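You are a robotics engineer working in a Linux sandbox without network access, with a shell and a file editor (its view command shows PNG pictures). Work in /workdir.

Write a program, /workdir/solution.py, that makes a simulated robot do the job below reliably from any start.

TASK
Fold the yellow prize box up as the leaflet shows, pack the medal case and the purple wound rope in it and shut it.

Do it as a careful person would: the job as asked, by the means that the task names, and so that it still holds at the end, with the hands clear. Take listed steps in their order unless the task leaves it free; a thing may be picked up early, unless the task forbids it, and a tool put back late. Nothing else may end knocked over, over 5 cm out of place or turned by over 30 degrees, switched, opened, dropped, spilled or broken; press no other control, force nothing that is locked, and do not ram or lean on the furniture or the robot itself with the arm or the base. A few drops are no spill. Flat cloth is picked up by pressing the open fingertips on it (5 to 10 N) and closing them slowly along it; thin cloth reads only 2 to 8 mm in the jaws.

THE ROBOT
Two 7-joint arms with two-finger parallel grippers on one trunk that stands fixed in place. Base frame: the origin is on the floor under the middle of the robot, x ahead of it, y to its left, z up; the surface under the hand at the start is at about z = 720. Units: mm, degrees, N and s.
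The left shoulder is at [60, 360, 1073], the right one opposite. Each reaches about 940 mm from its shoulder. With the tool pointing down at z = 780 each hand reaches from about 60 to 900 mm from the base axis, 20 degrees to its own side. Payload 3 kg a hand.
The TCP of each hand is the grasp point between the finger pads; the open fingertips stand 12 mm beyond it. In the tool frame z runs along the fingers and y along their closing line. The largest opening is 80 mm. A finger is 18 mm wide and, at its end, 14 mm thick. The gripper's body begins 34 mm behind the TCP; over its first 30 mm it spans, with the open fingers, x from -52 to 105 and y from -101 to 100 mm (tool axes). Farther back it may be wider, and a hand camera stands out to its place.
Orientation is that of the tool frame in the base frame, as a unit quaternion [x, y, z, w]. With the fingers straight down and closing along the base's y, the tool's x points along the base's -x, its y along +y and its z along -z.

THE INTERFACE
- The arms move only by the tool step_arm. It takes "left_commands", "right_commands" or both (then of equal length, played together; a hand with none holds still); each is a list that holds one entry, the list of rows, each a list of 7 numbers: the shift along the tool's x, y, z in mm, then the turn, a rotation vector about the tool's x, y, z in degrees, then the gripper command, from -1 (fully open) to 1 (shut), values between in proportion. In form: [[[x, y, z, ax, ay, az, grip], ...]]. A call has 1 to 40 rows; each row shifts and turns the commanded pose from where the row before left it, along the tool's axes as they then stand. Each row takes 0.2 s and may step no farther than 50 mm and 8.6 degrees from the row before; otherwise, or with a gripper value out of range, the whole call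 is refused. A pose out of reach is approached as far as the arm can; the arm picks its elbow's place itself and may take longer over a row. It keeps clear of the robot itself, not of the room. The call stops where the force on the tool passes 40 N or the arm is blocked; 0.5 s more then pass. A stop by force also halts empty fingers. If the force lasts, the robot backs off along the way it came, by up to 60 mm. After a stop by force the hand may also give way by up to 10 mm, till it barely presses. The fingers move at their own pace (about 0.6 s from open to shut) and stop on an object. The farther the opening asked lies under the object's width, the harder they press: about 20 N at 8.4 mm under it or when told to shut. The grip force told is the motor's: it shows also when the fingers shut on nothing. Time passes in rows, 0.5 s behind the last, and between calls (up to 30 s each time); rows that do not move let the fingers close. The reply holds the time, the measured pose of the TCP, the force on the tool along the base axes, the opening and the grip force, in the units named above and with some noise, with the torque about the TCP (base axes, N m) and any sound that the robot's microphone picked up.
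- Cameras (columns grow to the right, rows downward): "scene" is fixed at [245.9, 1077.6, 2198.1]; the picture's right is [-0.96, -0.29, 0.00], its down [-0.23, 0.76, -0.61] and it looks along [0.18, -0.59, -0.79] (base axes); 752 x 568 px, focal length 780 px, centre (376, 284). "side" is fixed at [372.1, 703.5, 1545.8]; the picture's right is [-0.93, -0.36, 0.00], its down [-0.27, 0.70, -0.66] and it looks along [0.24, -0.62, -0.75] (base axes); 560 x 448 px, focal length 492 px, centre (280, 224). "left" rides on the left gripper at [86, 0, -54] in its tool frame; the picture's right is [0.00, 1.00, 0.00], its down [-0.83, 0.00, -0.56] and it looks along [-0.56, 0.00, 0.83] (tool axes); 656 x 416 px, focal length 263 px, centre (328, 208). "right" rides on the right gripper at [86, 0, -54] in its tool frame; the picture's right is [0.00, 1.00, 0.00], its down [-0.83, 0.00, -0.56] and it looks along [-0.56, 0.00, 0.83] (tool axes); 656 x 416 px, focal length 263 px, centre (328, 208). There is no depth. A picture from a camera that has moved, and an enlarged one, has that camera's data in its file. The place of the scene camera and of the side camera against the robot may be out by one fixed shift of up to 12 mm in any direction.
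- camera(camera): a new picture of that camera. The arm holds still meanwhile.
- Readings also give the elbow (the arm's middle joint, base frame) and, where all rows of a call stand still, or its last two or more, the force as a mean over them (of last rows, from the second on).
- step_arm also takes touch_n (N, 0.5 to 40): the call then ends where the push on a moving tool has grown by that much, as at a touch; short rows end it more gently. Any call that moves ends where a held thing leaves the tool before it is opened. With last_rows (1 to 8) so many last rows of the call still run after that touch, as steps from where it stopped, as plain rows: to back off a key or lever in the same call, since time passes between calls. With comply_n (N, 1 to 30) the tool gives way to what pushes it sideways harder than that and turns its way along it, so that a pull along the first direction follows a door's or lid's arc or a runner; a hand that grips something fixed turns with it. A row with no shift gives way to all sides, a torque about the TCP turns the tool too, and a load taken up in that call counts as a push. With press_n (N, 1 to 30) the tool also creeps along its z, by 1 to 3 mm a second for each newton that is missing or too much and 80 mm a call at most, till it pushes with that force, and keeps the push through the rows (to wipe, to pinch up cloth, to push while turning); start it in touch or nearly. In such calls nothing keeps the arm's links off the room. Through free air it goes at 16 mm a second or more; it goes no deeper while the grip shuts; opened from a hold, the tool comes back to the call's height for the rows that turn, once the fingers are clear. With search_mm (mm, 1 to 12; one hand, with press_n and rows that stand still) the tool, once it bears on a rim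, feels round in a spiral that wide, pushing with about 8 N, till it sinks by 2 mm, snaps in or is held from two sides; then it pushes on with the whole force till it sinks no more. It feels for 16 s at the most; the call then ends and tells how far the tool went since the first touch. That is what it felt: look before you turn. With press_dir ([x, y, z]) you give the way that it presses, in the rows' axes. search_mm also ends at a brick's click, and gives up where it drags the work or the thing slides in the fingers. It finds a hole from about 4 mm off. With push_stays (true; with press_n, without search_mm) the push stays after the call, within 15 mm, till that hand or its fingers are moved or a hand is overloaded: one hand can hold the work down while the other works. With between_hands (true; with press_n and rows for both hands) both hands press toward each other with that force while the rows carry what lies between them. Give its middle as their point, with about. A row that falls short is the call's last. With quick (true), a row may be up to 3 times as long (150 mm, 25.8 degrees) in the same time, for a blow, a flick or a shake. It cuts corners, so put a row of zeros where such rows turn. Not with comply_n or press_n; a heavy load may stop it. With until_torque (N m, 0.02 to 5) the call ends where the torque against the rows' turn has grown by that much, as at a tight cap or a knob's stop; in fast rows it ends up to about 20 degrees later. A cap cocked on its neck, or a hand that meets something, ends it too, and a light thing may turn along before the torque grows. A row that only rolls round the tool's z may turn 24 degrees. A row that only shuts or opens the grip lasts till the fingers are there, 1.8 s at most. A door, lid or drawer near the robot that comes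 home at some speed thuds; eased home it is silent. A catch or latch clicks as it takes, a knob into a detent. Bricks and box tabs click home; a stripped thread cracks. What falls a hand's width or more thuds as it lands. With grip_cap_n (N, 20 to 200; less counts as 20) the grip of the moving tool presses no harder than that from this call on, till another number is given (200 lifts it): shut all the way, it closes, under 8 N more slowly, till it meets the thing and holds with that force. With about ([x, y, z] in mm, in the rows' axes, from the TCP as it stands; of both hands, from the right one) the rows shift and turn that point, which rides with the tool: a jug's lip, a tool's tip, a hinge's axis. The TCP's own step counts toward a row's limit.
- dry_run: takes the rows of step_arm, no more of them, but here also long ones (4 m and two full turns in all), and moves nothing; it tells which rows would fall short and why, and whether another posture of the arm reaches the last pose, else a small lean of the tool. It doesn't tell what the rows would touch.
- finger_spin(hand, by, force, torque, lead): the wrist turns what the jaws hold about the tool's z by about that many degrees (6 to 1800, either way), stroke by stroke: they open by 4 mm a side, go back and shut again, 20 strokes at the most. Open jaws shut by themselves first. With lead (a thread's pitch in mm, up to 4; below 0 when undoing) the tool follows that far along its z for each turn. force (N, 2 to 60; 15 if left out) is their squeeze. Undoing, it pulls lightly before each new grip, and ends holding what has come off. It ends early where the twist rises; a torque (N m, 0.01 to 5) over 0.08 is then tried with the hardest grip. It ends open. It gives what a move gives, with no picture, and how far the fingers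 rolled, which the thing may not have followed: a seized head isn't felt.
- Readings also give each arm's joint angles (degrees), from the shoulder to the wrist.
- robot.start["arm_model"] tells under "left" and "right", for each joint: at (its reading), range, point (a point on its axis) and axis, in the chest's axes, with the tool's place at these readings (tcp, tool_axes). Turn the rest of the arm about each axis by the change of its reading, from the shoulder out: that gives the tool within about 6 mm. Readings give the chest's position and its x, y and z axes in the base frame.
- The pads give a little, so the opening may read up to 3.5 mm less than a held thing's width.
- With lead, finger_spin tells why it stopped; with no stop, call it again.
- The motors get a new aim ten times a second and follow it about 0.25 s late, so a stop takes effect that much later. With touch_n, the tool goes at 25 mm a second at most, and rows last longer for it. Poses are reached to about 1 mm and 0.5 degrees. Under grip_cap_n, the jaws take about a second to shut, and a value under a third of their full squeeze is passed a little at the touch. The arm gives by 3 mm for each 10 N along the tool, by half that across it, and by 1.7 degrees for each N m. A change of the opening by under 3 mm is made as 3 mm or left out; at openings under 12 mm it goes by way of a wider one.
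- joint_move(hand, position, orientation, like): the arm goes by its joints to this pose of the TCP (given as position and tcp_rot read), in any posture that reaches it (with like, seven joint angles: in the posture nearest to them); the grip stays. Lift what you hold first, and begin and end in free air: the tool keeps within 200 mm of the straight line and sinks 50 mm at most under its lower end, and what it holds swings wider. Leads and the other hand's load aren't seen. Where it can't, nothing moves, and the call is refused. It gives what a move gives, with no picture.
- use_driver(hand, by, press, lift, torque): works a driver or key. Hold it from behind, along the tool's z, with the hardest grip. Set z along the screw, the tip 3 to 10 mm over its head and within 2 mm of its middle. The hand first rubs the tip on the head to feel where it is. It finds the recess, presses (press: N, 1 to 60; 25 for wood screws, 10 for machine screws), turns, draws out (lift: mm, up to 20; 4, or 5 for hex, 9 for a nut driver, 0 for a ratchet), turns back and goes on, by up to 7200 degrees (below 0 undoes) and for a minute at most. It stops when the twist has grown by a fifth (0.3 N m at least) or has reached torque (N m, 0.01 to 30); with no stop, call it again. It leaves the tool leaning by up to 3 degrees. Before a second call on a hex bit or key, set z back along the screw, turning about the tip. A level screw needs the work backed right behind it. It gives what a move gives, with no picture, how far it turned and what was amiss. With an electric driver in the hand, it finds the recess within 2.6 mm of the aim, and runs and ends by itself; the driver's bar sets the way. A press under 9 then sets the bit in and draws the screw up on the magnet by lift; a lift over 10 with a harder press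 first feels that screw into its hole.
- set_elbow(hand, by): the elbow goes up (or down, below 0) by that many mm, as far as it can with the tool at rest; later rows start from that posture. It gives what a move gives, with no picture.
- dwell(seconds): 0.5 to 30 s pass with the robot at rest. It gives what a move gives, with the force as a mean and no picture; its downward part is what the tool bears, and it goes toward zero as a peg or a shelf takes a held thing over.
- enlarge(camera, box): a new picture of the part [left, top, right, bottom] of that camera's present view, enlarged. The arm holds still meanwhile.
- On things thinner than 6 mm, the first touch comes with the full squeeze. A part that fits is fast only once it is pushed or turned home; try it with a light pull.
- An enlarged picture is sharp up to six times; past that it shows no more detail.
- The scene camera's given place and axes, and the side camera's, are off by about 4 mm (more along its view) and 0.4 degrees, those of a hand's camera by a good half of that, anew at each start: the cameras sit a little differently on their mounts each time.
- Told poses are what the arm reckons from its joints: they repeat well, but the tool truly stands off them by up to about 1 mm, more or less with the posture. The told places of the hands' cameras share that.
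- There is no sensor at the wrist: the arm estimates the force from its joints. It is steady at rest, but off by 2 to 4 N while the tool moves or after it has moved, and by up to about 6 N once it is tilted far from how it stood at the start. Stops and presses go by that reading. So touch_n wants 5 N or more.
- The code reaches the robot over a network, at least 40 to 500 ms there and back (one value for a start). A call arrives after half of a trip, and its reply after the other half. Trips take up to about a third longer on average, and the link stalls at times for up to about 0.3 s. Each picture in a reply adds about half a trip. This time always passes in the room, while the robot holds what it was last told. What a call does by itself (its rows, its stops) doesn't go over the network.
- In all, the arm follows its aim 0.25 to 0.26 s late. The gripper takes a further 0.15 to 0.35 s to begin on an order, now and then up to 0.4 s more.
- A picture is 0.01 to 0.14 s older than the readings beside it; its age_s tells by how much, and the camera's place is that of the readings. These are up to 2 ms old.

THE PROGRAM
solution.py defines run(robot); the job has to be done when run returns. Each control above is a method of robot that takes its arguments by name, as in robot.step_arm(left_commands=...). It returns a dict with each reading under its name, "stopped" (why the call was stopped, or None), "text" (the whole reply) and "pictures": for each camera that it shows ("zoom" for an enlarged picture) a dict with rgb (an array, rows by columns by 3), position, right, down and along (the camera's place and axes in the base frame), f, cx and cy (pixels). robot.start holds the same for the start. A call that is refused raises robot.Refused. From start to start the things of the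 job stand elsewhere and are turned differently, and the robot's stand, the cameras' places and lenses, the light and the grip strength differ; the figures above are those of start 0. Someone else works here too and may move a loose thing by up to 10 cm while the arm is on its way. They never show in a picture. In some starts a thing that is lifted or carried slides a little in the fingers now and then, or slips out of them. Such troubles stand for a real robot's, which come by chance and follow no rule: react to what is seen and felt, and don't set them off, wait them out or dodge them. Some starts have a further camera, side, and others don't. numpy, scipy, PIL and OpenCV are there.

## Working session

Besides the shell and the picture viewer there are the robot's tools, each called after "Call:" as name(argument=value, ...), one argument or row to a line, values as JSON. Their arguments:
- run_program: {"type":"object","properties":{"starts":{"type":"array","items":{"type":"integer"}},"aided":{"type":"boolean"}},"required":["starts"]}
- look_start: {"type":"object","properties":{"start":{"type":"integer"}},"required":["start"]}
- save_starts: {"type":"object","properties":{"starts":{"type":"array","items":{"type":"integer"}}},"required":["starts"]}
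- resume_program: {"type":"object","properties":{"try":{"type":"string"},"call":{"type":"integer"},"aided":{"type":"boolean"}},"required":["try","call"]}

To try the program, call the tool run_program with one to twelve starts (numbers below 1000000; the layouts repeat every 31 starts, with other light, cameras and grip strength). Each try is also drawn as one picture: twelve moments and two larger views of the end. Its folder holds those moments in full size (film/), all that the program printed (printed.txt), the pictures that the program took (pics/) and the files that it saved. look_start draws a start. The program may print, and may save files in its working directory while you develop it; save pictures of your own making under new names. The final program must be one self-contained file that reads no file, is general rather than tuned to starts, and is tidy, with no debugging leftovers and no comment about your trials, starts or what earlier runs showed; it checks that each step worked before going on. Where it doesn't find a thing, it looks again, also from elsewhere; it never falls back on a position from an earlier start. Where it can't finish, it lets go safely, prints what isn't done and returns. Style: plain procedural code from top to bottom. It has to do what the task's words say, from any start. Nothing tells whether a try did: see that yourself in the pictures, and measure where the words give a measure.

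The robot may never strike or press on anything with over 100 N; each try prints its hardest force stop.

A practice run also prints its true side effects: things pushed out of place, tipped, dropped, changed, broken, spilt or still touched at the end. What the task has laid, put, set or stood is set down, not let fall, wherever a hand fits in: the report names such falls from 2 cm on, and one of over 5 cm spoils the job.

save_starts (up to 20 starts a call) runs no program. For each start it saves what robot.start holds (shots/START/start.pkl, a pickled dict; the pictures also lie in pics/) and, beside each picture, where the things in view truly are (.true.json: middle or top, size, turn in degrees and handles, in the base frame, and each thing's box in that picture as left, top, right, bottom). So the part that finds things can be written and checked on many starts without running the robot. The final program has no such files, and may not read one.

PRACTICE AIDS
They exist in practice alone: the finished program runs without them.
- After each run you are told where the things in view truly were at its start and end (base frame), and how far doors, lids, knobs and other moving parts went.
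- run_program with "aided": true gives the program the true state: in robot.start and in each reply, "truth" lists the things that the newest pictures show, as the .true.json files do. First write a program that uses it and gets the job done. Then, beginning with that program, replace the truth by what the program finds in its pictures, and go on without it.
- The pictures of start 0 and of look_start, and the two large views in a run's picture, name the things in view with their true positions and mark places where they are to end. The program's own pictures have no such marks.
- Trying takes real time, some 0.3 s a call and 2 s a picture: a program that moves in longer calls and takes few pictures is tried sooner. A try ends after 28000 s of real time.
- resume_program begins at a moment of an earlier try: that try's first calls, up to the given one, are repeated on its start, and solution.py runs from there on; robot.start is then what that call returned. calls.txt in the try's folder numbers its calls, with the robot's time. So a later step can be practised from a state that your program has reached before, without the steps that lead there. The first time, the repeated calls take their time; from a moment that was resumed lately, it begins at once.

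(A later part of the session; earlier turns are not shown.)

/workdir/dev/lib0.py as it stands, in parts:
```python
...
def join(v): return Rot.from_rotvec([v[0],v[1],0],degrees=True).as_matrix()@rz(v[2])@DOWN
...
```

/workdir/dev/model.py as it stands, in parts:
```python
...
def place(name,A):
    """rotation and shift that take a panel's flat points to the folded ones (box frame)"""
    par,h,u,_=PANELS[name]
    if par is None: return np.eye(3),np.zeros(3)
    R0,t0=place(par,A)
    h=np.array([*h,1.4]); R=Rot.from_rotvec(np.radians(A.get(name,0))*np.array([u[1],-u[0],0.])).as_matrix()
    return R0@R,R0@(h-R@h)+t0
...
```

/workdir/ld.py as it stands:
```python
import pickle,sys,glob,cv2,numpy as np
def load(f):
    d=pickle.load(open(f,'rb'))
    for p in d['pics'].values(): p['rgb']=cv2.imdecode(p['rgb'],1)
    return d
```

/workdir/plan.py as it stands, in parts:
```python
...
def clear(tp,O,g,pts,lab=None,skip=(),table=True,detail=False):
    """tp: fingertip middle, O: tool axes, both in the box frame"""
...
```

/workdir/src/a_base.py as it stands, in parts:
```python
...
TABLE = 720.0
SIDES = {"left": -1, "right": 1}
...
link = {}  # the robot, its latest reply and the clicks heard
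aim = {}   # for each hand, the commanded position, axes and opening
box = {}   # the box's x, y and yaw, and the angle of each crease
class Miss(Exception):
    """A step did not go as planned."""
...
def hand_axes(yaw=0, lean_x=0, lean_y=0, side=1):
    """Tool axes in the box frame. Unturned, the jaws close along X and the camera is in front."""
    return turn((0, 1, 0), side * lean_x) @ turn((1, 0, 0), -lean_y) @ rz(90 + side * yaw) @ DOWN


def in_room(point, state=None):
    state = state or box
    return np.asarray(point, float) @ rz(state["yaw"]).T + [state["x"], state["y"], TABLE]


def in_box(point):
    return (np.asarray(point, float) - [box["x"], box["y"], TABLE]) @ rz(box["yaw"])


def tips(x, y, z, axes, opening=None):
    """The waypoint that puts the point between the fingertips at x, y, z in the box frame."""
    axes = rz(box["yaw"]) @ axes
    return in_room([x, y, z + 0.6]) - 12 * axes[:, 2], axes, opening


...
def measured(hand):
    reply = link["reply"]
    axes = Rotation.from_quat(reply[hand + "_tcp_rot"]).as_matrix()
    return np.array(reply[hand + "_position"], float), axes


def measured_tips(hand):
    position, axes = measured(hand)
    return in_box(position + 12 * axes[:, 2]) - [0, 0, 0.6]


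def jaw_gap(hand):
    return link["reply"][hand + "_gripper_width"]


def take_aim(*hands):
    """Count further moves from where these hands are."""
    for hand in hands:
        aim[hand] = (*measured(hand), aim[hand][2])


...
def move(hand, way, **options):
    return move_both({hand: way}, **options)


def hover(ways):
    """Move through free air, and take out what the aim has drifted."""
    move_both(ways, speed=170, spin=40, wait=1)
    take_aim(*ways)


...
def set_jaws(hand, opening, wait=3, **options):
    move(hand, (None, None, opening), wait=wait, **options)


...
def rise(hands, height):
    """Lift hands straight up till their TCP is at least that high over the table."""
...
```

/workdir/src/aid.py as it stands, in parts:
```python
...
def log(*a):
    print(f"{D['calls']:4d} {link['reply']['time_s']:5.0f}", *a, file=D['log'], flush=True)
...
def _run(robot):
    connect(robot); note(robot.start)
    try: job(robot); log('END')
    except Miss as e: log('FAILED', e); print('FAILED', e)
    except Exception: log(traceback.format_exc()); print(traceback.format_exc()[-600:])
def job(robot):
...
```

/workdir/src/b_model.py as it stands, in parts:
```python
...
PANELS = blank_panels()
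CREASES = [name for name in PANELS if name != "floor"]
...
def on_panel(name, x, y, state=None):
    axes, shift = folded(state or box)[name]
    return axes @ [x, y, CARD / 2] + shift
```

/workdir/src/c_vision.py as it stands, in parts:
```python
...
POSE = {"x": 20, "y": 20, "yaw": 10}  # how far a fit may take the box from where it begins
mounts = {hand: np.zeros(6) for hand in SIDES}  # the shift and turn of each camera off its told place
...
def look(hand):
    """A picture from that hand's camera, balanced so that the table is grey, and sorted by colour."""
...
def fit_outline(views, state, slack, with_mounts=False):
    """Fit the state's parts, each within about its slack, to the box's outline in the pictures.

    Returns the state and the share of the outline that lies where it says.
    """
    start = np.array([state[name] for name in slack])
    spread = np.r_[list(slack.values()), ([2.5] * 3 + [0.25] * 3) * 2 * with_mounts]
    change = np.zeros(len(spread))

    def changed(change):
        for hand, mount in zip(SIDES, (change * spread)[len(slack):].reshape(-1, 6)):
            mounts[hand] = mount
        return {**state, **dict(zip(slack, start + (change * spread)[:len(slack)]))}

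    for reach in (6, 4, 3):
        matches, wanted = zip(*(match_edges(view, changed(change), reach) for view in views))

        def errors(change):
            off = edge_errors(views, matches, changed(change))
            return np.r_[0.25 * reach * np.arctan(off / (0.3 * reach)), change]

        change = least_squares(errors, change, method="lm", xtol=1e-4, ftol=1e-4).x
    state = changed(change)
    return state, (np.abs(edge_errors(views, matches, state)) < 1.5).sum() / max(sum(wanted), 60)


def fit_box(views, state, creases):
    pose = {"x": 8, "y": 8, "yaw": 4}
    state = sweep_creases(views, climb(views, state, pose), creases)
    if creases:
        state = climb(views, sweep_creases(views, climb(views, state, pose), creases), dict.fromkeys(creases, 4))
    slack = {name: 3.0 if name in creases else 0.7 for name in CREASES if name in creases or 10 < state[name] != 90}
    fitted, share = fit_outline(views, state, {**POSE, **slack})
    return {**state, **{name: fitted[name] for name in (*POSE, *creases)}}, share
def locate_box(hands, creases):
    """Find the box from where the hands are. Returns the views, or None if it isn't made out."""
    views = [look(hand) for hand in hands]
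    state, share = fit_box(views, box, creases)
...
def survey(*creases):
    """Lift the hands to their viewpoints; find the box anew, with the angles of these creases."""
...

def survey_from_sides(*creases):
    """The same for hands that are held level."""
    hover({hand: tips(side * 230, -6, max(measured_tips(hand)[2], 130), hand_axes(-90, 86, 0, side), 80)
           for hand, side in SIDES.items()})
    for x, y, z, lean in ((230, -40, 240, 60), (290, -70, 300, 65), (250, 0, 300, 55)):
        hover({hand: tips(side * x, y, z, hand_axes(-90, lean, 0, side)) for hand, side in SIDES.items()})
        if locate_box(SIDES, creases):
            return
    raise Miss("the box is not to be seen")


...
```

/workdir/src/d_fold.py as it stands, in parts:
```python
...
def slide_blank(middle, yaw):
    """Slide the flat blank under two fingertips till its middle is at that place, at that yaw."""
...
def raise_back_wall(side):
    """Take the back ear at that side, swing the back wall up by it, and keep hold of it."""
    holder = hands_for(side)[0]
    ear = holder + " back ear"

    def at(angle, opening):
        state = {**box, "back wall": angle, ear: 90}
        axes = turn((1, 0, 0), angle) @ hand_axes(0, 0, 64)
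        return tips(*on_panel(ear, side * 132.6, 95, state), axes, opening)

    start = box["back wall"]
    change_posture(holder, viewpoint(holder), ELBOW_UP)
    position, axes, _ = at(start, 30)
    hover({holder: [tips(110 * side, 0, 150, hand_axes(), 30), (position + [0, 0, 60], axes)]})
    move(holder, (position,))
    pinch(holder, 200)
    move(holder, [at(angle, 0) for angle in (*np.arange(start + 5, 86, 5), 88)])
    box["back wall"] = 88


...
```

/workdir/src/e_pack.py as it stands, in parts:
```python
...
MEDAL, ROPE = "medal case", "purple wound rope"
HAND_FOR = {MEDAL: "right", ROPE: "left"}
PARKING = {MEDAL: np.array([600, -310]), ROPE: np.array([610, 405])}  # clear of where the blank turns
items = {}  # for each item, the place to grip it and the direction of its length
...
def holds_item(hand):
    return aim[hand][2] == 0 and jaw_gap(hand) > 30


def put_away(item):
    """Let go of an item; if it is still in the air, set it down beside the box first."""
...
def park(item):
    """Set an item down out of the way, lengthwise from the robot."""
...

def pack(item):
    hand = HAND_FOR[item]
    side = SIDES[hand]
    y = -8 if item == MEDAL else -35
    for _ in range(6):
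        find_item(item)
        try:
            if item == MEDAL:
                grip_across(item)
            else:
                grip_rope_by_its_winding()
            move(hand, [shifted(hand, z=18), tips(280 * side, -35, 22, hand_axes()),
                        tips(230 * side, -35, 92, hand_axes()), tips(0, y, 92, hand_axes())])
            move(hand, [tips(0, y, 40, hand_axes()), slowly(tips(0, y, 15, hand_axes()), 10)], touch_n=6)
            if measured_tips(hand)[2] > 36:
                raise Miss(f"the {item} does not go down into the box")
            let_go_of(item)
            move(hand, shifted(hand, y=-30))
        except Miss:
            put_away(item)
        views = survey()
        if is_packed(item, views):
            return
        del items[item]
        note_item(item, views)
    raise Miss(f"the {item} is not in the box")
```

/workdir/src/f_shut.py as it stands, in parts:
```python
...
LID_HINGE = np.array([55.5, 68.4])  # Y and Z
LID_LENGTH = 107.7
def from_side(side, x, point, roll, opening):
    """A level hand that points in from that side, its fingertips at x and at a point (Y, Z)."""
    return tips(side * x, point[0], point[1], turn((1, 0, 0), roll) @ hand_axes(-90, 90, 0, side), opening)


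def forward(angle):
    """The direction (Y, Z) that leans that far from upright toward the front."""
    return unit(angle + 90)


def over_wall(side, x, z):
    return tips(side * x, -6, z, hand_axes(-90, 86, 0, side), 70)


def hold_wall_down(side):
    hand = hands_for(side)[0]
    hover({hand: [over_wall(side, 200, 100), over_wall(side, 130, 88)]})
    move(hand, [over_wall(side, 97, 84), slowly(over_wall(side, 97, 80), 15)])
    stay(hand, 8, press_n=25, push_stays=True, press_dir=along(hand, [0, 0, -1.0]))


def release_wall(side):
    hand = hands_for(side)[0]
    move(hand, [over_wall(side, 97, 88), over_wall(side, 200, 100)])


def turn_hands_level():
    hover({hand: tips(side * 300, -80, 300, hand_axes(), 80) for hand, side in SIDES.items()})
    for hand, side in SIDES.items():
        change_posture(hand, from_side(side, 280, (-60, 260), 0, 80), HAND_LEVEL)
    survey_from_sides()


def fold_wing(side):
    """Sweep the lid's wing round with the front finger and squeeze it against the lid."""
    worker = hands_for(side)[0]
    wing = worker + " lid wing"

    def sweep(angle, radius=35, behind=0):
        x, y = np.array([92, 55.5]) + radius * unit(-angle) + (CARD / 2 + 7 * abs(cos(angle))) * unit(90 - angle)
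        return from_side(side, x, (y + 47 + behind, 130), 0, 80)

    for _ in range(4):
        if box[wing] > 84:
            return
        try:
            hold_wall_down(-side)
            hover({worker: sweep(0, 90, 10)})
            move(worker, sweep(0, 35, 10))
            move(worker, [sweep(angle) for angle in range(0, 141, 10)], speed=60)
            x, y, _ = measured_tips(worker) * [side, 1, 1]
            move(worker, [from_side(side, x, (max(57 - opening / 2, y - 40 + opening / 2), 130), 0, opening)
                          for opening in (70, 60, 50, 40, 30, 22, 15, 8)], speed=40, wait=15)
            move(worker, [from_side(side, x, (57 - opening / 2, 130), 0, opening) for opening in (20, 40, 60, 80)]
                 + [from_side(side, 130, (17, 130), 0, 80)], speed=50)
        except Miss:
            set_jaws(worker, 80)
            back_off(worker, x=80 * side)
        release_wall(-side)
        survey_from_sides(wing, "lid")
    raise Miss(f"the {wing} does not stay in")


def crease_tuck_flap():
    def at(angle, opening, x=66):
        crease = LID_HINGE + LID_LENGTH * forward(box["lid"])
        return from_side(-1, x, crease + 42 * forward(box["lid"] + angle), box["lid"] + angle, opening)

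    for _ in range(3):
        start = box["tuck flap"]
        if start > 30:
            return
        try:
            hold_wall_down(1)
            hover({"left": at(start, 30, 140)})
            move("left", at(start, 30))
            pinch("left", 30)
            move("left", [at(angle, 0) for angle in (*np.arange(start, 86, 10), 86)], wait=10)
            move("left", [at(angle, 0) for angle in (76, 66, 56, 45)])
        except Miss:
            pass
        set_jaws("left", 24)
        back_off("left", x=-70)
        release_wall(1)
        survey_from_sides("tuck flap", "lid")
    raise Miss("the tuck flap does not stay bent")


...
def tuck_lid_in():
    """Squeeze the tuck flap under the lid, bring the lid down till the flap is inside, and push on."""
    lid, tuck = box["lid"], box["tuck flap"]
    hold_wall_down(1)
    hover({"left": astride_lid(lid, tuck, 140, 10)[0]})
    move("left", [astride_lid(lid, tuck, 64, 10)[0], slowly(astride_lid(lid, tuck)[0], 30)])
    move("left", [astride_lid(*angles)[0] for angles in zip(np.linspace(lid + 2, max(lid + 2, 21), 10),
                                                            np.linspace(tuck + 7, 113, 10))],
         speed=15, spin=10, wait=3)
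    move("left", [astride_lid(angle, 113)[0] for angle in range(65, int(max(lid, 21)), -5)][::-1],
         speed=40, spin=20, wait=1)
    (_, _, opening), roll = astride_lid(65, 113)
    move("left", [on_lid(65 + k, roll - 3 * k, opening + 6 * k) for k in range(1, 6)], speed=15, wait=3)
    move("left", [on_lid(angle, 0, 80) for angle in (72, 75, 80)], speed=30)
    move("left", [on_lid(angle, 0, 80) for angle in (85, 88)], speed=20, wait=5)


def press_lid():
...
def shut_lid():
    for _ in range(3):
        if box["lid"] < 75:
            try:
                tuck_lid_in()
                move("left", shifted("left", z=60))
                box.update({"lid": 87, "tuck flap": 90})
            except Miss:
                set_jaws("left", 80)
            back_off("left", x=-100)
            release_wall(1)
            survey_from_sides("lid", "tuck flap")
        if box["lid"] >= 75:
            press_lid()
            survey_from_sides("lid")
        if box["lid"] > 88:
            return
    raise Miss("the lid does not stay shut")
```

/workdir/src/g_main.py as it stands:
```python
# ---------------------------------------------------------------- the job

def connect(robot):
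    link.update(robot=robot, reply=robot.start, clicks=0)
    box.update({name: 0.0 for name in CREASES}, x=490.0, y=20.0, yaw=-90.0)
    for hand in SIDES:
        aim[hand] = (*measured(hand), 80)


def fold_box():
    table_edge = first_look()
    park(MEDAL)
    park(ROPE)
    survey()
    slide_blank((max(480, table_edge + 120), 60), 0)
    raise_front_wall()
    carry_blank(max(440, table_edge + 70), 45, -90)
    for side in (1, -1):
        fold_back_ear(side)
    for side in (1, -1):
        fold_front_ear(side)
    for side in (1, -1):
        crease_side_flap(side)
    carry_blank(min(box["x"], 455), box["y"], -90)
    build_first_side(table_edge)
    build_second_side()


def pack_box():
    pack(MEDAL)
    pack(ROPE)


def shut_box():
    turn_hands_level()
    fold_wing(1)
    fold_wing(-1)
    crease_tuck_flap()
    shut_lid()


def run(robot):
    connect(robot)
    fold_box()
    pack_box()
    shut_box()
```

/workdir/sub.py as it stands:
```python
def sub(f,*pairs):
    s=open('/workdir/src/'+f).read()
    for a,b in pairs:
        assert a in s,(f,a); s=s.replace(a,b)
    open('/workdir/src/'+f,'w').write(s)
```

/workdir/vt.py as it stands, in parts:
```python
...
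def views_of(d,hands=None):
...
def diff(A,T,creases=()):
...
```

```bash
cd /workdir; ./lg $(ls -d runs/* | tail -1) | grep -v hover
```

```text
== runs/105_start49
  26    35     slide_blank l [-114.6   46.     5.6] F[-2.  -2.2  3.5] w0.0 g26.2 r [114.1  15.4   5.8] F[-0.6 -1.5  6. ] w0.0 g23.9
  27    38     slide_blank l [-128.8  -29.3    5.8] F[-2.3  0.8  3.4] w0.0 g25.7 r [100.3 -58.8   5.8] F[2.2 2.1 5.9] w0.0 g23.2
  33    45 d1 slide_blank (442,55,-83)  0.96 err(0.1,0.8,0.1)  
  35    52     slide_blank l [-94.1  96.7   5.7] F[-1.  -4.   4.4] w0.0 g25.6 r [ 93.4 -36.3   6. ] F[ 0.9 -1.8  7.8] w0.0 g25.8
  36    58     slide_blank l [-92.3 -13.4   5.6] F[-4.   0.   6.7] w0.0 g25.9 r [123.9  67.4   5.6] F[ 0.6 -2.3  6.2] w0.0 g25.9
  42    67 d2 slide_blank (450,22,-36)  0.96 err(-0.1,1.1,0.1)  
  44    74     slide_blank l [-31.1 140.3   5.8] F[-2.  -1.2  4.3] w0.0 g25.4 r [ 32.9 -80.3   5.6] F[-1.8 -0.1  7.5] w0.0 g25.8
  45    79     slide_blank l [-79.3  98.6   5.7] F[0.1 1.6 5.4] w0.0 g25.4 r [110.5 -32.9   5.4] F[-1.9 -2.1  6.1] w0.0 g26.3
  51    88 d3 slide_blank (464,11,-10)  0.97 err(0.1,0.8,0.1)  
  53    94     slide_blank l [ -8.5 144.9   5.6] F[-2.   0.9  4.9] w0.0 g25.7 r [  8.8 -84.7   6. ] F[-1.3  2.   5.6] w0.0 g22.8
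  54    96     slide_blank l [-18.  143.3   5.7] F[0.  2.9 3.8] w0.0 g26.1 r [ 40.7 -80.5   5.8] F[-3.  -0.6  3.9] w0.0 g22.9
  60   103 d4 slide_blank (473,10,-4)  0.97 err(-0.3,0.9,0.1)  
  62   110     slide_blank l [ 48.  135.1   5.4] F[-3.8 -0.1  4.2] w0.0 g25.8 r [-47.4 -74.9   5.4] F[-1.8 -0.3  7.4] w0.0 g25.7
  63   116     slide_blank l [-19.5 139.    5.7] F[-0.4  1.4  4.1] w0.0 g26.1 r [100.9 -58.7   5.8] F[-1.3  0.4  4.2] w0.0 g25.8
  69   123 d5 slide_blank (489,9,26)  0.97 err(-0.3,1.2,0.1)  
  71   130     slide_blank l [92.9 96.6  6. ] F[-2.1  4.1  2.9] w0.0 g25.7 r [-92.2 -37.1   6. ] F[-1.3  1.3  9.9] w0.0 g26.2
  72   132    >> slide_blank stopped in row 4 (right hand):  at 40 N 
  72   132     slide_blank l [ 91.9 103.4   6.2] F[-2.3  5.3  6. ] w0.0 g25.7 r [-85.7 -44.1   6.4] F[-5.6  4.4 11.9] w0.0 g0.1
  72   132    MISS slide_blank stopped in row 4 (right hand): the force l[ 91.9 103.4   6.2] q[ -8  38  27 130  -5  17  -5] r[-85.7 -44.1   6.4] q[-94 -40 141 135  99  26
  78   138 d6 slide_blank (492,11,29)  0.97 err(-0.3,1.2,0.1)  
  80   146     slide_blank l [96.5 93.3  5.6] F[0.9 3.1 7. ] w0.0 g25.8 r [-95.7 -33.2   5.9] F[-1.5  1.3  6.9] w0.0 g23.7
  81   148    >> slide_blank stopped in row 10 (right hand):  at 40 N 
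  81   148     slide_blank l [ 86.5 120.7   6.3] F[-1.5  1.9 -2.1] w0.0 g25.7 r [-52.5 -62.    7.6] F[0.5 2.  2. ] w9.9 g0.0
  81   148    MISS slide_blank stopped in row 10 (right hand): the forc l[ 86.5 120.7   6.3] q[ -9  36  26 137   1   9   4] r[-52.5 -62.    7.6] q[  1  38  24 136 -34   2
  87   157 d7 slide_blank (506,25,43)  0.96 err(-0.5,0.9,0.1)  
  89   164     slide_blank l [107.9  70.8   5.9] F[0.1 2.7 2.5] w0.0 g16.2 r [-106.7  -11.     5.7] F[-0.9  1.4  6.3] w0.0 g25.7
  90   170     slide_blank l [ 69.9 127.4   5.3] F[-0.   1.4  6.5] w0.0 g16.4 r [  1.4 -92.4   5.5] F[-3.4  0.3  7.2] w0.0 g25.7
  96   179 d8 slide_blank (547,63,89)  0.97 err(-0.4,1.0,0.1)  
  96   179 END
```

```bash
cd /workdir; cat vt.py v3.py; sed -n 1,40p v2.py
```

```text
import sys,glob,time,cv2,numpy as np
from ld import load
np.set_printoptions(precision=2,suppress=True,linewidth=200)
G={}
exec(''.join(open(f).read() for f in sorted(glob.glob('src/[a-g]_*.py'))),G)
globals().update({k:v for k,v in G.items() if not k.startswith('__')})
def views_of(d,hands=None):
    link['reply']=d['reply']; G['photo']=lambda h:d['pics'][h]
    return [look(h) for h in (hands or d.get('hands') or d['pics'])]
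def short(k): return ''.join(w[0] for w in k.split()) + ('g' if 'wing' in k else '')
def diff(A,T,creases=()):
    return f"d=({A['x']-T['x']:5.1f},{A['y']-T['y']:5.1f},{wrap(A['yaw']-T['yaw']):5.2f}) "+' '.join(f"{short(k)}{A[k]:.0f}/{T[k]:.0f}" for k in CREASES if abs(A[k]-T[k])>3 or k in creases)
def overlay(v,st,z=3):
    im=np.clip(v['rgb'][:,:,::-1]*(0.6+0.4*v['clear'][...,None]),0,255).astype('u1'); F=faces(v,st)
    P=np.vstack([f[2] for f in F]); lo=np.maximum(P.min(0)-15,0).astype(int); hi=np.minimum(P.max(0)+15,[656,416]).astype(int)
    im=cv2.resize(im[lo[1]:hi[1],lo[0]:hi[0]],None,fx=z,fy=z,interpolation=cv2.INTER_CUBIC)
    for n,f,o in F: cv2.polylines(im,[np.round(((o-lo+.5)*z-.5)*16).astype('i4')],True,(255,0,0),1,cv2.LINE_AA,4)
    m,w=match_edges(v,st,3)
    for p,q,n in m.values():
        for a in q: cv2.circle(im,tuple(np.round((a-lo+.5)*z-.5).astype(int)),1,(0,0,255),-1)
    return im
def save(ims,f='/tmp/o.png',n=2):
    H=max(i.shape[0] for i in ims);W=max(i.shape[1] for i in ims)
    ims=[cv2.copyMakeBorder(i,0,H-i.shape[0],0,W-i.shape[1],0) for i in ims]
    while len(ims)%n: ims.append(ims[0]*0)
    cv2.imwrite(f,np.vstack([np.hstack(ims[i:i+n]) for i in range(0,len(ims),n)]))
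from vt import *
run=sys.argv[1]; ims=[]
for i in sys.argv[2].split(','):
    d=load(f'{run}/d{int(i):03d}.pkl'); mounts.update(d['mounts']); v=views_of(d); s=d['found']
    ims+=[overlay(a,d['true'] if len(sys.argv)>3 else s,3) for a in v]
save(ims,n=2)
from vt import *
run=sys.argv[1]
D=[load(f) for f in sorted(glob.glob(run+'/d*.pkl'))]
V=[v for d in D[:3] for v in views_of(d)]
T=D[0]['true']
s3,q=fit_outline(V,T,{'x':20,'y':20,'yaw':10},True); print(diff(s3,T),q,mounts)
if len(sys.argv)>2:
    from collections import defaultdict
    R=defaultdict(list)
    F=V+[v for d in D[5:13] for v in views_of(d)]; S=[s3]*6
    for d in D[5:13]: S+=[fit_outline(views_of(d),d['true'],{'x':20,'y':20,'yaw':10})[0]]*2
    for v,s in zip(F,S):
        m,_=match_edges(v,s,3)
        for n,(p,q,nr) in m.items():
            w=on_level(v,q,CARD); b=(np.c_[w,np.full(len(w),TABLE)]-[s['x'],s['y'],TABLE])@rz(s['yaw'])
            o=np.array(PANELS[n][3],float)
            for a,c in zip(p,b):
                e=np.roll(o,-1,0)-o; nn=e[:,::-1]*[1,-1]/np.linalg.norm(e,axis=1)[:,None]; nn*=np.sign(((o-o.mean(0))*nn).sum(1))[:,None]
                k=np.abs(((a[:2]-o)*nn).sum(1)).argmin()
                eye=(v['position']-in_room((0,0,0),s))@rz(s['yaw'])-a; facing=eye[:2]@nn[k]/np.linalg.norm(eye)
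                A,B=o[k],o[(k+1)%len(o)]; t=(a[:2]-A)@(B-A)/((B-A)@(B-A))
                key=(n.replace('left ','').replace('right ','').replace('front ear','ear').replace('back ear','ear'),*sorted([tuple(np.abs(A).tolist()),tuple(np.abs(B).tolist())]))
                if tuple(np.abs(A))>tuple(np.abs(B)): t=1-t
                R[key].append(((c[:2]-a[:2])@nn[k],facing,t))
    for k in sorted(R):
        r=np.array(R[k]); f=lambda m: f"{np.median(r[m,0]):5.2f}" if m.sum()>3 else '  -  '
        print(k,len(r),'away',f(r[:,1]<0.1),'facing',f(r[:,1]>0.1),'t<.5',f(r[:,2]<.5),'t>.5',f(r[:,2]>.5))
    sys.exit()
for i,d in enumerate(D,1):
    if d['kind']!='box' or i<4: continue
    v=views_of(d); t=time.time(); s,q=fit_box(v,d['prior'],d['creases'])
    print(i,d['where'],f"q={q:.2f} t={time.time()-t:.1f}",diff(s,d['true'],d['creases']))
```

```bash
cd /workdir; python3 v3.py runs/095_start2 35,38 t
```

```text
(no output)
```

View /tmp/o.png

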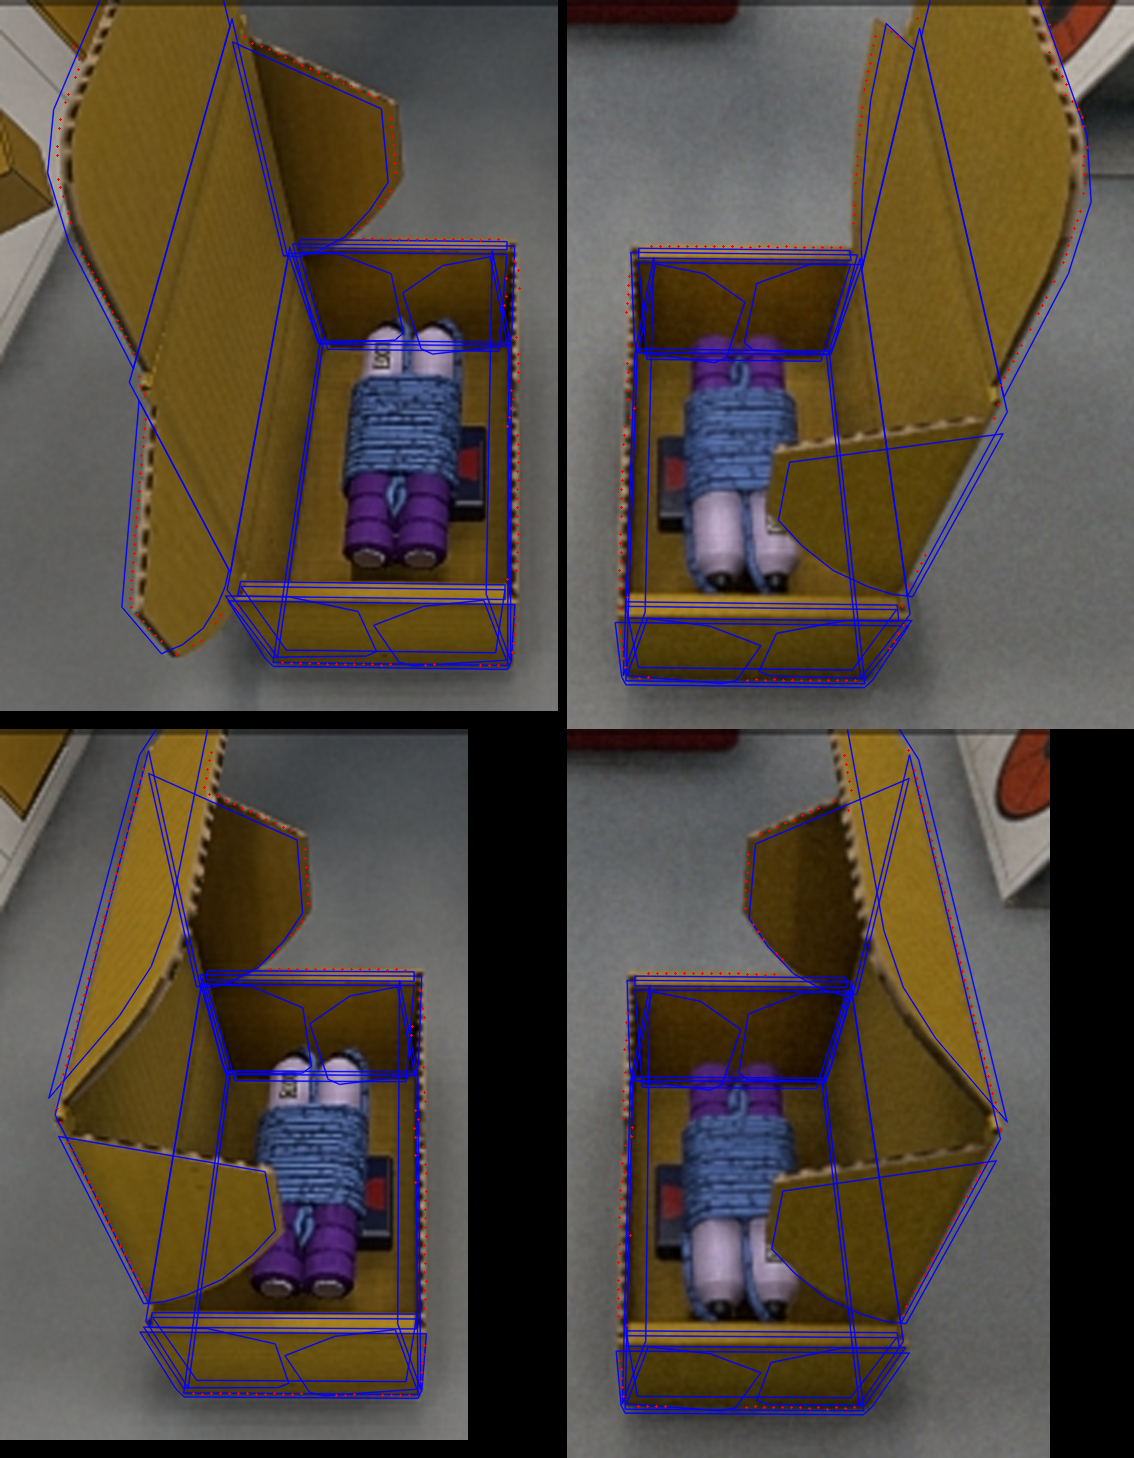

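```bash
cd /workdir; python3 - <<'EOF'
from sub import sub
sub('c_vision.py',
('''    change = np.zeros(len(spread))

    def changed(change):
        for hand, mount in zip(SIDES, (change * spread)[len(slack):].reshape(-1, 6)):
            mounts[hand] = mount
''','''    change = np.zeros(len(spread))
    before = dict(mounts)

    def changed(change):
        for hand, shift in zip(SIDES, (change * spread)[len(slack):].reshape(-1, 6)):
            mounts[hand] = before[hand] + shift
'''))
EOF
cat > v5.py <<'EOF'
from vt import *
run=sys.argv[1]; ids=list(range(int(sys.argv[2]),int(sys.argv[3])+1))
D={i:load(f'{run}/d{i:03d}.pkl') for i in ids}
def fix(s):
    s=dict(s)
    for k in CREASES:
        if 'wall' in k or 'ear' in k: s[k]=90
    return s
for cal in (0,1):
    mounts.update(D[ids[0]]['mounts']); st=fix(D[ids[0]]['prior'])
    if cal:
        v=views_of(D[ids[0]])
        s,q=fit_outline(v,st,{'x':.5,'y':.5,'yaw':.2,'lid':1.5,'left lid wing':.7,'right lid wing':.7,'tuck flap':.7},True); print('cal',q,diff(s,D[ids[0]]['true']),mounts)
    for i in ids:
        d=D[i]; v=views_of(d); pr=fix(d['prior']); pr.update({k:st[k] for k in ('x','y','yaw')})
        st,q=fit_box(v,pr,d['creases']); print(i,d['where'],f"{q:.2f}",diff(st,d['true'],d['creases']))
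EOF
python3 v5.py runs/095_start2 34 41 | cut -c1-200
```

```text
34 turn_hands_level 0.46 d=(  4.0,  2.6, 1.04) fw90/100 bw90/85 tf-7/0 llwg-4/0 rbe90/115 rwt90/86
35 fold_wing 0.77 d=( -2.6,  0.4, 0.02) fw90/100 bw90/86 l1/5 rwt90/86 riw90/94 rlwg92/96
36 fold_wing 0.81 d=( -2.5,  1.5, 0.35) fw90/100 l-0/2 llwg84/87 rlwg91/96
37 fold_wing 0.71 d=( -3.3,  2.7, 0.69) fw90/100 l2/3 llwg95/95 rlwg91/96
38 crease_tuck_flap 0.81 d=( -2.4,  1.8, 0.13) fw90/100 l1/3 tf44/44 rlwg91/96
39 shut_lid 0.76 d=( -2.6, -1.2,-0.07) fw90/100 l8/9 tf61/58 rlwg91/95
40 shut_lid 0.72 d=( -1.8, -1.1,-0.19) fw90/100 l89/87 tf90/95 rlwg91/95
41 shut_lid 0.72 d=( -1.4, -1.4,-0.18) fw90/100 l93/91 rlwg91/95
cal 0.6753623188405797 d=( -0.3, -1.4, 0.30) fw90/100 bw90/85 l0/5 tf-5/0 llwg-4/0 rbe90/115 rwt90/86 {'left': array([ 2.12,  1.98, -2.98,  0.05,  0.01,  0.09]), 'right': array([ 0.19, -0.39,  3.33,  
34 turn_hands_level 0.64 d=(  3.8, -1.4, 0.40) fw90/100 bw90/85 tf-7/0 llwg-4/0 rbe90/115 rwt90/86
35 fold_wing 0.91 d=( -1.9, -1.2,-0.06) fw90/100 bw90/86 l1/5 rwt90/86 riw90/94 rlwg93/96
36 fold_wing 0.84 d=( -1.5, -0.9,-0.06) fw90/100 l0/2 llwg85/87 rlwg91/96
37 fold_wing 0.86 d=( -2.4, -0.7,-0.13) fw90/100 l2/3 llwg94/95 rlwg91/96
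38 crease_tuck_flap 0.87 d=( -0.9, -0.9,-0.13) fw90/100 l2/3 tf43/44 rlwg91/96
39 shut_lid 0.92 d=( -3.5, -1.5, 0.28) fw90/100 l8/9 tf61/58 rlwg91/95
40 shut_lid 0.98 d=( -1.8, -1.3,-0.09) fw90/100 l90/87 tf90/95 rlwg91/95
41 shut_lid 0.99 d=( -1.6, -1.3,-0.21) fw90/100 l95/91 rlwg91/95
```

```bash
cd /workdir; cat > v5.py <<'EOF'
from vt import *
run=sys.argv[1]; ids=list(range(int(sys.argv[2]),int(sys.argv[3])+1))
D={i:load(f'{run}/d{i:03d}.pkl') for i in ids}
def fix(s):
    s=dict(s)
    for k in CREASES:
        if 'wall' in k or 'ear' in k: s[k]=90
    return s
def top(s): return in_room(on_panel('lid',0,230.2,s),s)
for cal in (0,1):
    mounts.update(D[ids[0]]['mounts']); st=fix(D[ids[0]]['prior'])
    if cal:
        v=views_of(D[ids[0]]); s,q=fit_box(v,st,('back wall','lid'))
        s,q=fit_outline(v,{**s,**{k:st[k] for k in ('x','y','yaw')}},{'x':.5,'y':.5,'yaw':.2,'back wall':3,'lid':1.5,'left lid wing':.7,'right lid wing':.7,'tuck flap':.7},True); print('cal',q,diff(s,D[ids[0]]['true']),mounts)
    for i in ids:
        d=D[i]; v=views_of(d); pr=fix(d['prior']); pr.update({k:st[k] for k in ('x','y','yaw','back wall')})
        T=dict(d['true']); T['back wall']=d['truth'].get('back wall',{}).get('now',np.nan)
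        st,q=fit_box(v,pr,('back wall','lid',*[c for c in d['creases'] if c!='lid'])); print(i,d['where'],f"{q:.2f}",diff(st,T,('back wall',*d['creases'])).replace('fw90/100',''),top(st)-top(T))
EOF
python3 v5.py runs/095_start2 34 41 | cut -c1-200
```

```text
34 turn_hands_level 0.56 d=( -3.1,  2.4, 0.90)  bw84/nan l8/5 tf-7/0 llwg-4/0 rbe90/115 rwt90/86 [nan nan nan]
35 fold_wing 0.80 d=( -3.7,  0.7, 0.11)  bw88/nan l3/5 rwt90/86 riw90/94 rlwg92/96 [nan nan nan]
36 fold_wing 0.82 d=( -3.5,  1.4, 0.28)  bw89/nan l1/2 llwg83/87 rlwg91/96 [nan nan nan]
37 fold_wing 0.74 d=( -3.8,  2.8, 0.71)  bw89/nan l3/3 llwg96/95 rlwg91/96 [nan nan nan]
38 crease_tuck_flap 0.75 d=( -2.9,  1.9, 0.24)  bw89/nan l3/3 tf25/44 rlwg91/96 [nan nan nan]
39 shut_lid 0.80 d=( -3.1, -1.2,-0.03)  bw89/nan l9/9 tf61/58 rlwg91/95 [nan nan nan]
40 shut_lid 0.81 d=( -2.1, -1.1,-0.34)  bw89/nan l84/87 tf93/95 rlwg91/95 [nan nan nan]
41 shut_lid 0.79 d=( -1.3, -1.3,-0.31)  bw91/nan l89/91 rlwg91/95 [nan nan nan]
cal 0.7839335180055401 d=( -0.5, -1.4, 0.26) fw90/100 tf-6/0 llwg-3/0 rbe90/115 rwt90/86 {'left': array([-0.03,  2.6 , -3.19, -0.03,  0.22,  0.22]), 'right': array([ 2.73,  0.33,  3.22,  0.21, -0.38, 
34 turn_hands_level 0.74 d=( -0.4, -1.5, 0.40)  bw85/nan tf-7/0 llwg-4/0 rbe90/115 rwt90/86 [nan nan nan]
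35 fold_wing 0.95 d=( -0.4, -1.3,-0.04)  bw88/nan l4/5 rwt90/86 riw90/94 rlwg94/96 [nan nan nan]
36 fold_wing 0.94 d=( -0.8, -1.1,-0.10)  bw87/nan l3/2 llwg85/87 rlwg91/96 [nan nan nan]
37 fold_wing 0.94 d=( -1.0, -0.8,-0.12)  bw88/nan l5/3 llwg94/95 rlwg91/96 [nan nan nan]
38 crease_tuck_flap 0.90 d=(  0.0, -1.1,-0.21)  bw87/nan l5/3 tf25/44 rlwg91/96 [nan nan nan]
39 shut_lid 0.94 d=( -0.6, -1.3, 0.15)  bw88/nan l11/9 tf60/58 rlwg91/95 [nan nan nan]
40 shut_lid 0.99 d=(  2.6, -1.3,-0.13)  bw91/nan l89/87 tf90/95 rlwg91/95 [nan nan nan]
41 shut_lid 1.00 d=(  2.5, -1.3,-0.20)  bw91/nan l89/91 rlwg91/95 [nan nan nan]
```

```bash
cd /workdir; python3 - <<'EOF'
from sub import sub
sub('c_vision.py',
('''    return {**state, **{name: fitted[name] for name in (*POSE, *creases)}}, share
def locate_box''','''    return {**state, **{name: fitted[name] for name in (*POSE, *creases)}}, share


def locate_box'''),
('''def survey_from_sides(*creases):
    """The same for hands that are held level."""
    hover({hand: tips(side * 230, -6, max(measured_tips(hand)[2], 130), hand_axes(-90, 86, 0, side), 80)
           for hand, side in SIDES.items()})
    for x, y, z, lean in ((230, -40, 240, 60), (290, -70, 300, 65), (250, 0, 300, 55)):
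        hover({hand: tips(side * x, y, z, hand_axes(-90, lean, 0, side)) for hand, side in SIDES.items()})
        if locate_box(SIDES, creases):
            return
    raise Miss("the box is not to be seen")
''','''def go_to_side_viewpoints(x=220, y=-40, z=240, lean=70):
    hover({hand: tips(side * x, y, z, hand_axes(-90, lean, 0, side), 80) for hand, side in SIDES.items()})


def survey_from_sides(*creases):
    """The same for hands that are held level; the back wall and the lid are always measured."""
    hover({hand: tips(side * 230, -6, max(measured_tips(hand)[2], 130), hand_axes(-90, 86, 0, side), 80)
           for hand, side in SIDES.items()})
    for stand in ((), (290, -70, 300, 65), (250, 0, 300, 55)):
        go_to_side_viewpoints(*stand)
        if locate_box(SIDES, ("lid", "back wall", *creases)):
            return
    raise Miss("the box is not to be seen")
'''))
sub('f_shut.py',
('''def over_wall(side''','''def lid_lean():
    """How far the lid's far crease has come forward from upright, the back wall's lean included."""
    y, z = on_panel("lid", 0, 230.2)[1:] - LID_HINGE
    return np.degrees(np.arctan2(-y, z))


def over_wall(side'''),
('''def turn_hands_level():
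    hover''','''def turn_hands_level():
    """Bring both hands in level from the sides, and true up their cameras for that posture."""
    hover'''),
('''HAND_LEVEL)
    survey_from_sides()
''','''HAND_LEVEL)
    go_to_side_viewpoints()
    views = [look(hand) for hand in SIDES]
    state, _ = fit_box(views, box, ("lid", "back wall"))
    if np.hypot(state["x"] - box["x"], state["y"] - box["y"]) < 8:
        state.update({name: box[name] for name in POSE})
        box.update(fit_outline(views, state, {"x": 0.5, "y": 0.5, "yaw": 0.2, "back wall": 3, "lid": 1.5}, True)[0])
    else:
        survey_from_sides()
'''),
('''        try:
            hold_wall_down(-side)
            hover({worker: sweep(0, 90, 10)})
            move(worker, sweep(0, 35, 10))
''','''        behind = 6 + max(4, on_panel("lid", 0, 190)[1] - LID_HINGE[0])
        try:
            hold_wall_down(-side)
            hover({worker: sweep(0, 90, behind)})
            move(worker, sweep(0, 35, behind))
'''),
('survey_from_sides(wing, "lid")','survey_from_sides(wing)'),
('''        crease = LID_HINGE + LID_LENGTH * forward(box["lid"])
        return from_side(-1, x, crease + 42 * forward(box["lid"] + angle), box["lid"] + angle, opening)
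''','''        crease = LID_HINGE + LID_LENGTH * forward(lid_lean())
        return from_side(-1, x, crease + 42 * forward(lid_lean() + angle), lid_lean() + angle, opening)
'''),
('''            move("left", [at(angle, 0) for angle in (76, 66, 56, 45)])
''','''            move("left", [at(angle, 0) for angle in (76, 66, 56, 45)])
            box["tuck flap"] = 43
'''),
('''        release_wall(1)
        survey_from_sides("tuck flap", "lid")''','''        release_wall(1)
        survey_from_sides("tuck flap")'''),
('lid, tuck = box["lid"], box["tuck flap"]','lid, tuck = lid_lean(), box["tuck flap"]'),
('''        if box["lid"] < 75:''','''        if lid_lean() < 75:'''),
('''survey_from_sides("lid", "tuck flap")
        if box["lid"] >= 75:
            press_lid()
            survey_from_sides("lid")
        if box["lid"] > 88:''','''survey_from_sides("tuck flap")
        if lid_lean() >= 75:
            press_lid()
            survey_from_sides()
        if lid_lean() > 87.5:'''))
sub('e_pack.py',
('''def pack(item):''','''def blank_lies_near(place):
    x, y, _ = in_box([*place, TABLE])
    return any(cv2.pointPolygonTest(np.float32(outline), (x, y), True) > -75 for *_, outline in PANELS.values())


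def make_room(work_place):
    """Park both items; one whose place the blank covers waits till the blank is at the work place."""
    later = [item for item in HAND_FOR if blank_lies_near(PARKING[item])]
    for item in HAND_FOR:
        if item not in later:
            park(item)
    survey()
    if later:
        slide_blank(work_place, box["yaw"])
        for item in later:
            park(item)
        survey()


def pack(item):'''))
s=open('src/g_main.py').read()
s=s.replace('''    park(MEDAL)
    park(ROPE)
    survey()
    slide_blank((max(480, table_edge + 120), 60), 0)
''','''    work_place = (max(480, table_edge + 120), 60)
    make_room(work_place)
    slide_blank(work_place, 0)
''')
s=s[:s.index('def run(robot)')]+'''def let_go():
    """Set down or release whatever the hands hold, and lift them clear."""
    for item, hand in HAND_FOR.items():
        try:
            take_aim(hand)
            if holds_item(hand):
                put_away(item)
            if measured_tips(hand)[2] < 200:
                set_jaws(hand, min(80, jaw_gap(hand) + 20))
                move(hand, (aim[hand][0] - 80 * aim[hand][1][:, 2],), speed=60)
                rise([hand], 270)
        except (Miss, link["robot"].Refused) as trouble:
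            print(f"The {hand} hand could not be lifted clear: {trouble}.")


def run(robot):
    connect(robot)
    steps = {"folding the box": fold_box, "packing it": pack_box, "shutting it": shut_box}
    try:
        for name, step in list(steps.items()):
            step()
            del steps[name]
    except (Miss, robot.Refused) as trouble:
        print(f"Not done: {', '.join(steps)} ({trouble}).")
        let_go()
'''
open('src/g_main.py','w').write(s)
s=open('src/aid.py').read()
s=s.replace("    except Miss as e: log('FAILED', e); print('FAILED', e)\n","    except Miss as e: log('FAILED', e); print('FAILED', e); let_go()\n")
open('src/aid.py','w').write(s)
EOF
./b src/aid.py src/cmp.py
```

```text
(no output)
```

Call:
run_program(
  starts=[57,49],
  aided=true,
)

```text
start 57: the program ran to its end; ended at 966 s after 455 calls; force stops 1, the hardest at 40 N; side effects: none; picture: runs/106_start57/film.png
truly, at the start (base frame, mm): yellow prize box middle [638.0, -66.0, 721.0], turned -141.0 degrees; medal case middle [550.0, -341.0, 728.0], turned -69.0 degrees; yellow prize box inside top [641.0, -69.0, 723.0], turned -141.0 degrees; purple wound rope middle [742.0, 292.0, 736.0], turned -43.0 degrees; yellow prize box front wall middle [582.0, 3.0, 721.0], turned to 0.0 degrees (shut 90.0, open 0.0); yellow prize box right back ear middle [597.0, -212.0, 721.0], turned to 0.0 degrees (shut 90.0, open 0.0); yellow prize box left front ear middle [680.0, 81.0, 721.0], turned to -0.0 degrees (shut 90.0, open 0.0); yellow prize box right lid wing middle [659.0, -276.0, 721.0], turned to 0.0 degrees (shut 90.0, open 0.0); yellow prize box right inner wall middle [475.0, -198.0, 721.0], turned to 0.0 degrees (shut 90.0, open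 0.0); yellow prize box right wall top middle [503.0, -176.0, 721.0], turned to -0.0 degrees (shut 90.0, open 0.0); yellow prize box right outer wall middle [532.0, -152.0, 721.0], turned to -0.0 degrees (shut 90.0, open 0.0); yellow prize box right front ear middle [486.0, -77.0, 721.0], turned to -0.0 degrees (shut 90.0, open 0.0); yellow prize box back wall middle [694.0, -135.0, 721.0], turned to -0.0 degrees (shut 90.0, open 0.0); yellow prize box left outer wall middle [744.0, 21.0, 721.0], turned to -0.0 degrees (shut 90.0, open 0.0); yellow prize box lid middle [750.0, -203.0, 721.0], turned to -0.0 degrees (shut 90.0, open 0.0); yellow prize box left wall top middle [773.0, 44.0, 721.0], turned to 0.0 degrees (shut 90.0, open 0.0)
truly, at the end (base frame, mm): yellow prize box middle [553.0, 44.0, 721.0], turned -89.0 degrees; medal case middle [545.0, 44.0, 731.0], turned -89.0 degrees; yellow prize box inside top [557.0, 44.0, 723.0], turned -89.0 degrees; purple wound rope middle [550.0, 38.0, 756.0], turned -178.0 degrees; yellow prize box left wall top middle [551.0, 144.0, 788.0], turned to 92.6 degrees (shut 90.0, open 0.0); yellow prize box right wall top middle [556.0, -56.0, 788.0], turned to 92.1 degrees (shut 90.0, open 0.0); yellow prize box left front ear middle [519.0, 143.0, 754.0], turned to 89.5 degrees (shut 90.0, open 0.0); yellow prize box left outer wall middle [551.0, 147.0, 755.0], turned to 89.6 degrees (shut 90.0, open 0.0); yellow prize box right outer wall middle [556.0, -60.0, 755.0], turned to 89.6 degrees (shut 90.0, open 0.0); yellow prize box right front ear middle [524.0, -57.0, 754.0], turned to 89.8 degrees (shut 90.0, open 0.0); yellow prize box left lid wing middle [552.0, 133.0, 762.0], turned to 95.9 degrees (shut 90.0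, open 0.0); yellow prize box right lid wing middle [557.0, -46.0, 762.0], turned to 96.1 degrees (shut 90.0, open 0.0); yellow prize box right inner wall middle [556.0, -53.0, 755.0], turned to 87.3 degrees (shut 90.0, open 0.0); yellow prize box left inner wall middle [551.0, 140.0, 755.0], turned to 86.7 degrees (shut 90.0, open 0.0); yellow prize box right back ear middle [586.0, -56.0, 753.0], turned to 89.6 degrees (shut 90.0, open 0.0); yellow prize box left back ear middle [581.0, 145.0, 753.0], turned to 89.5 degrees (shut 90.0, open 0.0)
truly, parts that move: yellow prize box front wall turns from 90 (shut) to 0 (open) degrees: 0 at the start, 0 to 151.6 on the way, 89.3 at the end; yellow prize box right back ear turns from 90 (shut) to 0 (open) degrees: 0 at the start, 0 to 157.2 on the way, 89.6 at the end; yellow prize box left front ear turns from 90 (shut) to 0 (open) degrees: -0 at the start, -46.5 to 158.7 on the way, 89.5 at the end; yellow prize box right lid wing turns from 90 (shut) to 0 (open) degrees: 0 at the start, 0 to 167.6 on the way, 96.1 at the end; yellow prize box right inner wall turns from 90 (shut) to 0 (open) degrees: 0 at the start, -0.2 to 119 on the way, 87.3 at the end; yellow prize box right wall top turns from 90 (shut) to 0 (open) degrees: -0 at the start, -0 to 93.1 on the way, 92.1 at the end; yellow prize box right outer wall turns from 90 (shut) to 0 (open) degrees: -0 at the start, -0 to 90.4 on the way, 89.6 at the end; yellow prize box right front ear turns from 90 (shut) to 0 (open) degrees: -0 at the start, -46.5 to 161.8 on the way, 89.8 at the end

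start 49: the program ran to its end; ended at 896 s after 445 calls; force stops 3, the hardest at 40 N; side effects: none; picture: runs/106_start49/film.png
truly, at the start (base frame, mm): yellow prize box middle [506.0, 49.0, 721.0], turned -82.0 degrees; medal case middle [592.0, -296.0, 728.0], turned 169.0 degrees; yellow prize box inside top [510.0, 50.0, 723.0], turned -82.0 degrees; purple wound rope middle [644.0, 465.0, 736.0], turned -83.0 degrees; yellow prize box right inner wall middle [534.0, -159.0, 721.0], turned to 0.0 degrees (shut 90.0, open 0.0); yellow prize box right wall top middle [529.0, -123.0, 721.0], turned to 0.0 degrees (shut 90.0, open 0.0); yellow prize box right outer wall middle [524.0, -86.0, 721.0], turned to -0.0 degrees (shut 90.0, open 0.0); yellow prize box right front ear middle [436.0, -86.0, 721.0], turned to -0.0 degrees (shut 90.0, open 0.0); yellow prize box left inner wall middle [479.0, 258.0, 721.0], turned to 0.0 degrees (shut 90.0, open 0.0); yellow prize box right back ear middle [609.0, -63.0, 721.0], turned to 0.0 degrees (shut 90.0, open 0.0); yellow prize box left wall top middle [484.0, 222.0, 721.0], turned to 0.0 degrees (shut 90.0, open 0.0); yellow prize box left outer wall middle [488.0, 185.0, 721.0], turned to -0.0 degrees (shut 90.0, open 0.0); yellow prize box left front ear middle [403.0, 161.0, 721.0], turned to -0.0 degrees (shut 90.0, open 0.0); yellow prize box left back ear middle [577.0, 184.0, 721.0], turned to 0.0 degrees (shut 90.0, open 0.0); yellow prize box front wall middle [418.0, 38.0, 721.0], turned to 0.0 degrees (shut 90.0, open 0.0); yellow prize box right lid wing middle [696.0, -43.0, 721.0], turned to 0.0 degrees (shut 90.0, open 0.0)
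truly, at the end (base frame, mm): yellow prize box middle [536.0, 44.0, 721.0], turned -90.0 degrees; medal case middle [525.0, 44.0, 731.0], turned 90.0 degrees; yellow prize box inside top [540.0, 44.0, 723.0], turned -90.0 degrees; purple wound rope middle [533.0, 49.0, 756.0], turned -1.0 degrees; yellow prize box right wall top middle [535.0, -56.0, 788.0], turned to 92.8 degrees (shut 90.0, open 0.0); yellow prize box left wall top middle [536.0, 144.0, 788.0], turned to 92.6 degrees (shut 90.0, open 0.0); yellow prize box right front ear middle [504.0, -56.0, 754.0], turned to 89.6 degrees (shut 90.0, open 0.0); yellow prize box right outer wall middle [535.0, -59.0, 755.0], turned to 89.6 degrees (shut 90.0, open 0.0); yellow prize box left front ear middle [505.0, 144.0, 754.0], turned to 89.5 degrees (shut 90.0, open 0.0); yellow prize box left outer wall middle [536.0, 148.0, 755.0], turned to 89.6 degrees (shut 90.0, open 0.0); yellow prize box right lid wing middle [537.0, -45.0, 762.0], turned to 95.9 degrees (shut 90.0, open 0.0); yellow prize box left lid wing middle [538.0, 133.0, 762.0], turned to 96.1 degrees (shut 90.0, open 0.0); yellow prize box right inner wall middle [535.0, -52.0, 755.0], turned to 86.6 degrees (shut 90.0, open 0.0); yellow prize box left inner wall middle [536.0, 141.0, 755.0], turned to 86.8 degrees (shut 90.0, open 0.0); yellow prize box right back ear middle [565.0, -56.0, 753.0], turned to 89.5 degrees (shut 90.0, open 0.0); yellow prize box left back ear middle [566.0, 144.0, 753.0], turned to 89.5 degrees (shut 90.0, open 0.0)
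truly, parts that move: yellow prize box right inner wall turns from 90 (shut) to 0 (open) degrees: 0 at the start, -0.1 to 114.9 on the way, 86.6 at the end; yellow prize box right wall top turns from 90 (shut) to 0 (open) degrees: 0 at the start, -0.1 to 97.6 on the way, 92.8 at the end; yellow prize box right outer wall turns from 90 (shut) to 0 (open) degrees: -0 at the start, -0 to 90.4 on the way, 89.6 at the end; yellow prize box right front ear turns from 90 (shut) to 0 (open) degrees: -0 at the start, -39.9 to 158.7 on the way, 89.6 at the end; yellow prize box left inner wall turns from 90 (shut) to 0 (open) degrees: 0 at the start, 0 to 113.3 on the way, 86.8 at the end; yellow prize box right back ear turns from 90 (shut) to 0 (open) degrees: 0 at the start, 0 to 157.9 on the way, 89.5 at the end; yellow prize box left wall top turns from 90 (shut) to 0 (open) degrees: 0 at the start, 0 to 98 on the way, 92.6 at the end; yellow prize box left outer wall turns from 90 (shut) to 0 (open) degrees: -0 at the start, -0.1 to 90.4 on the way, 89.6 at the end
```

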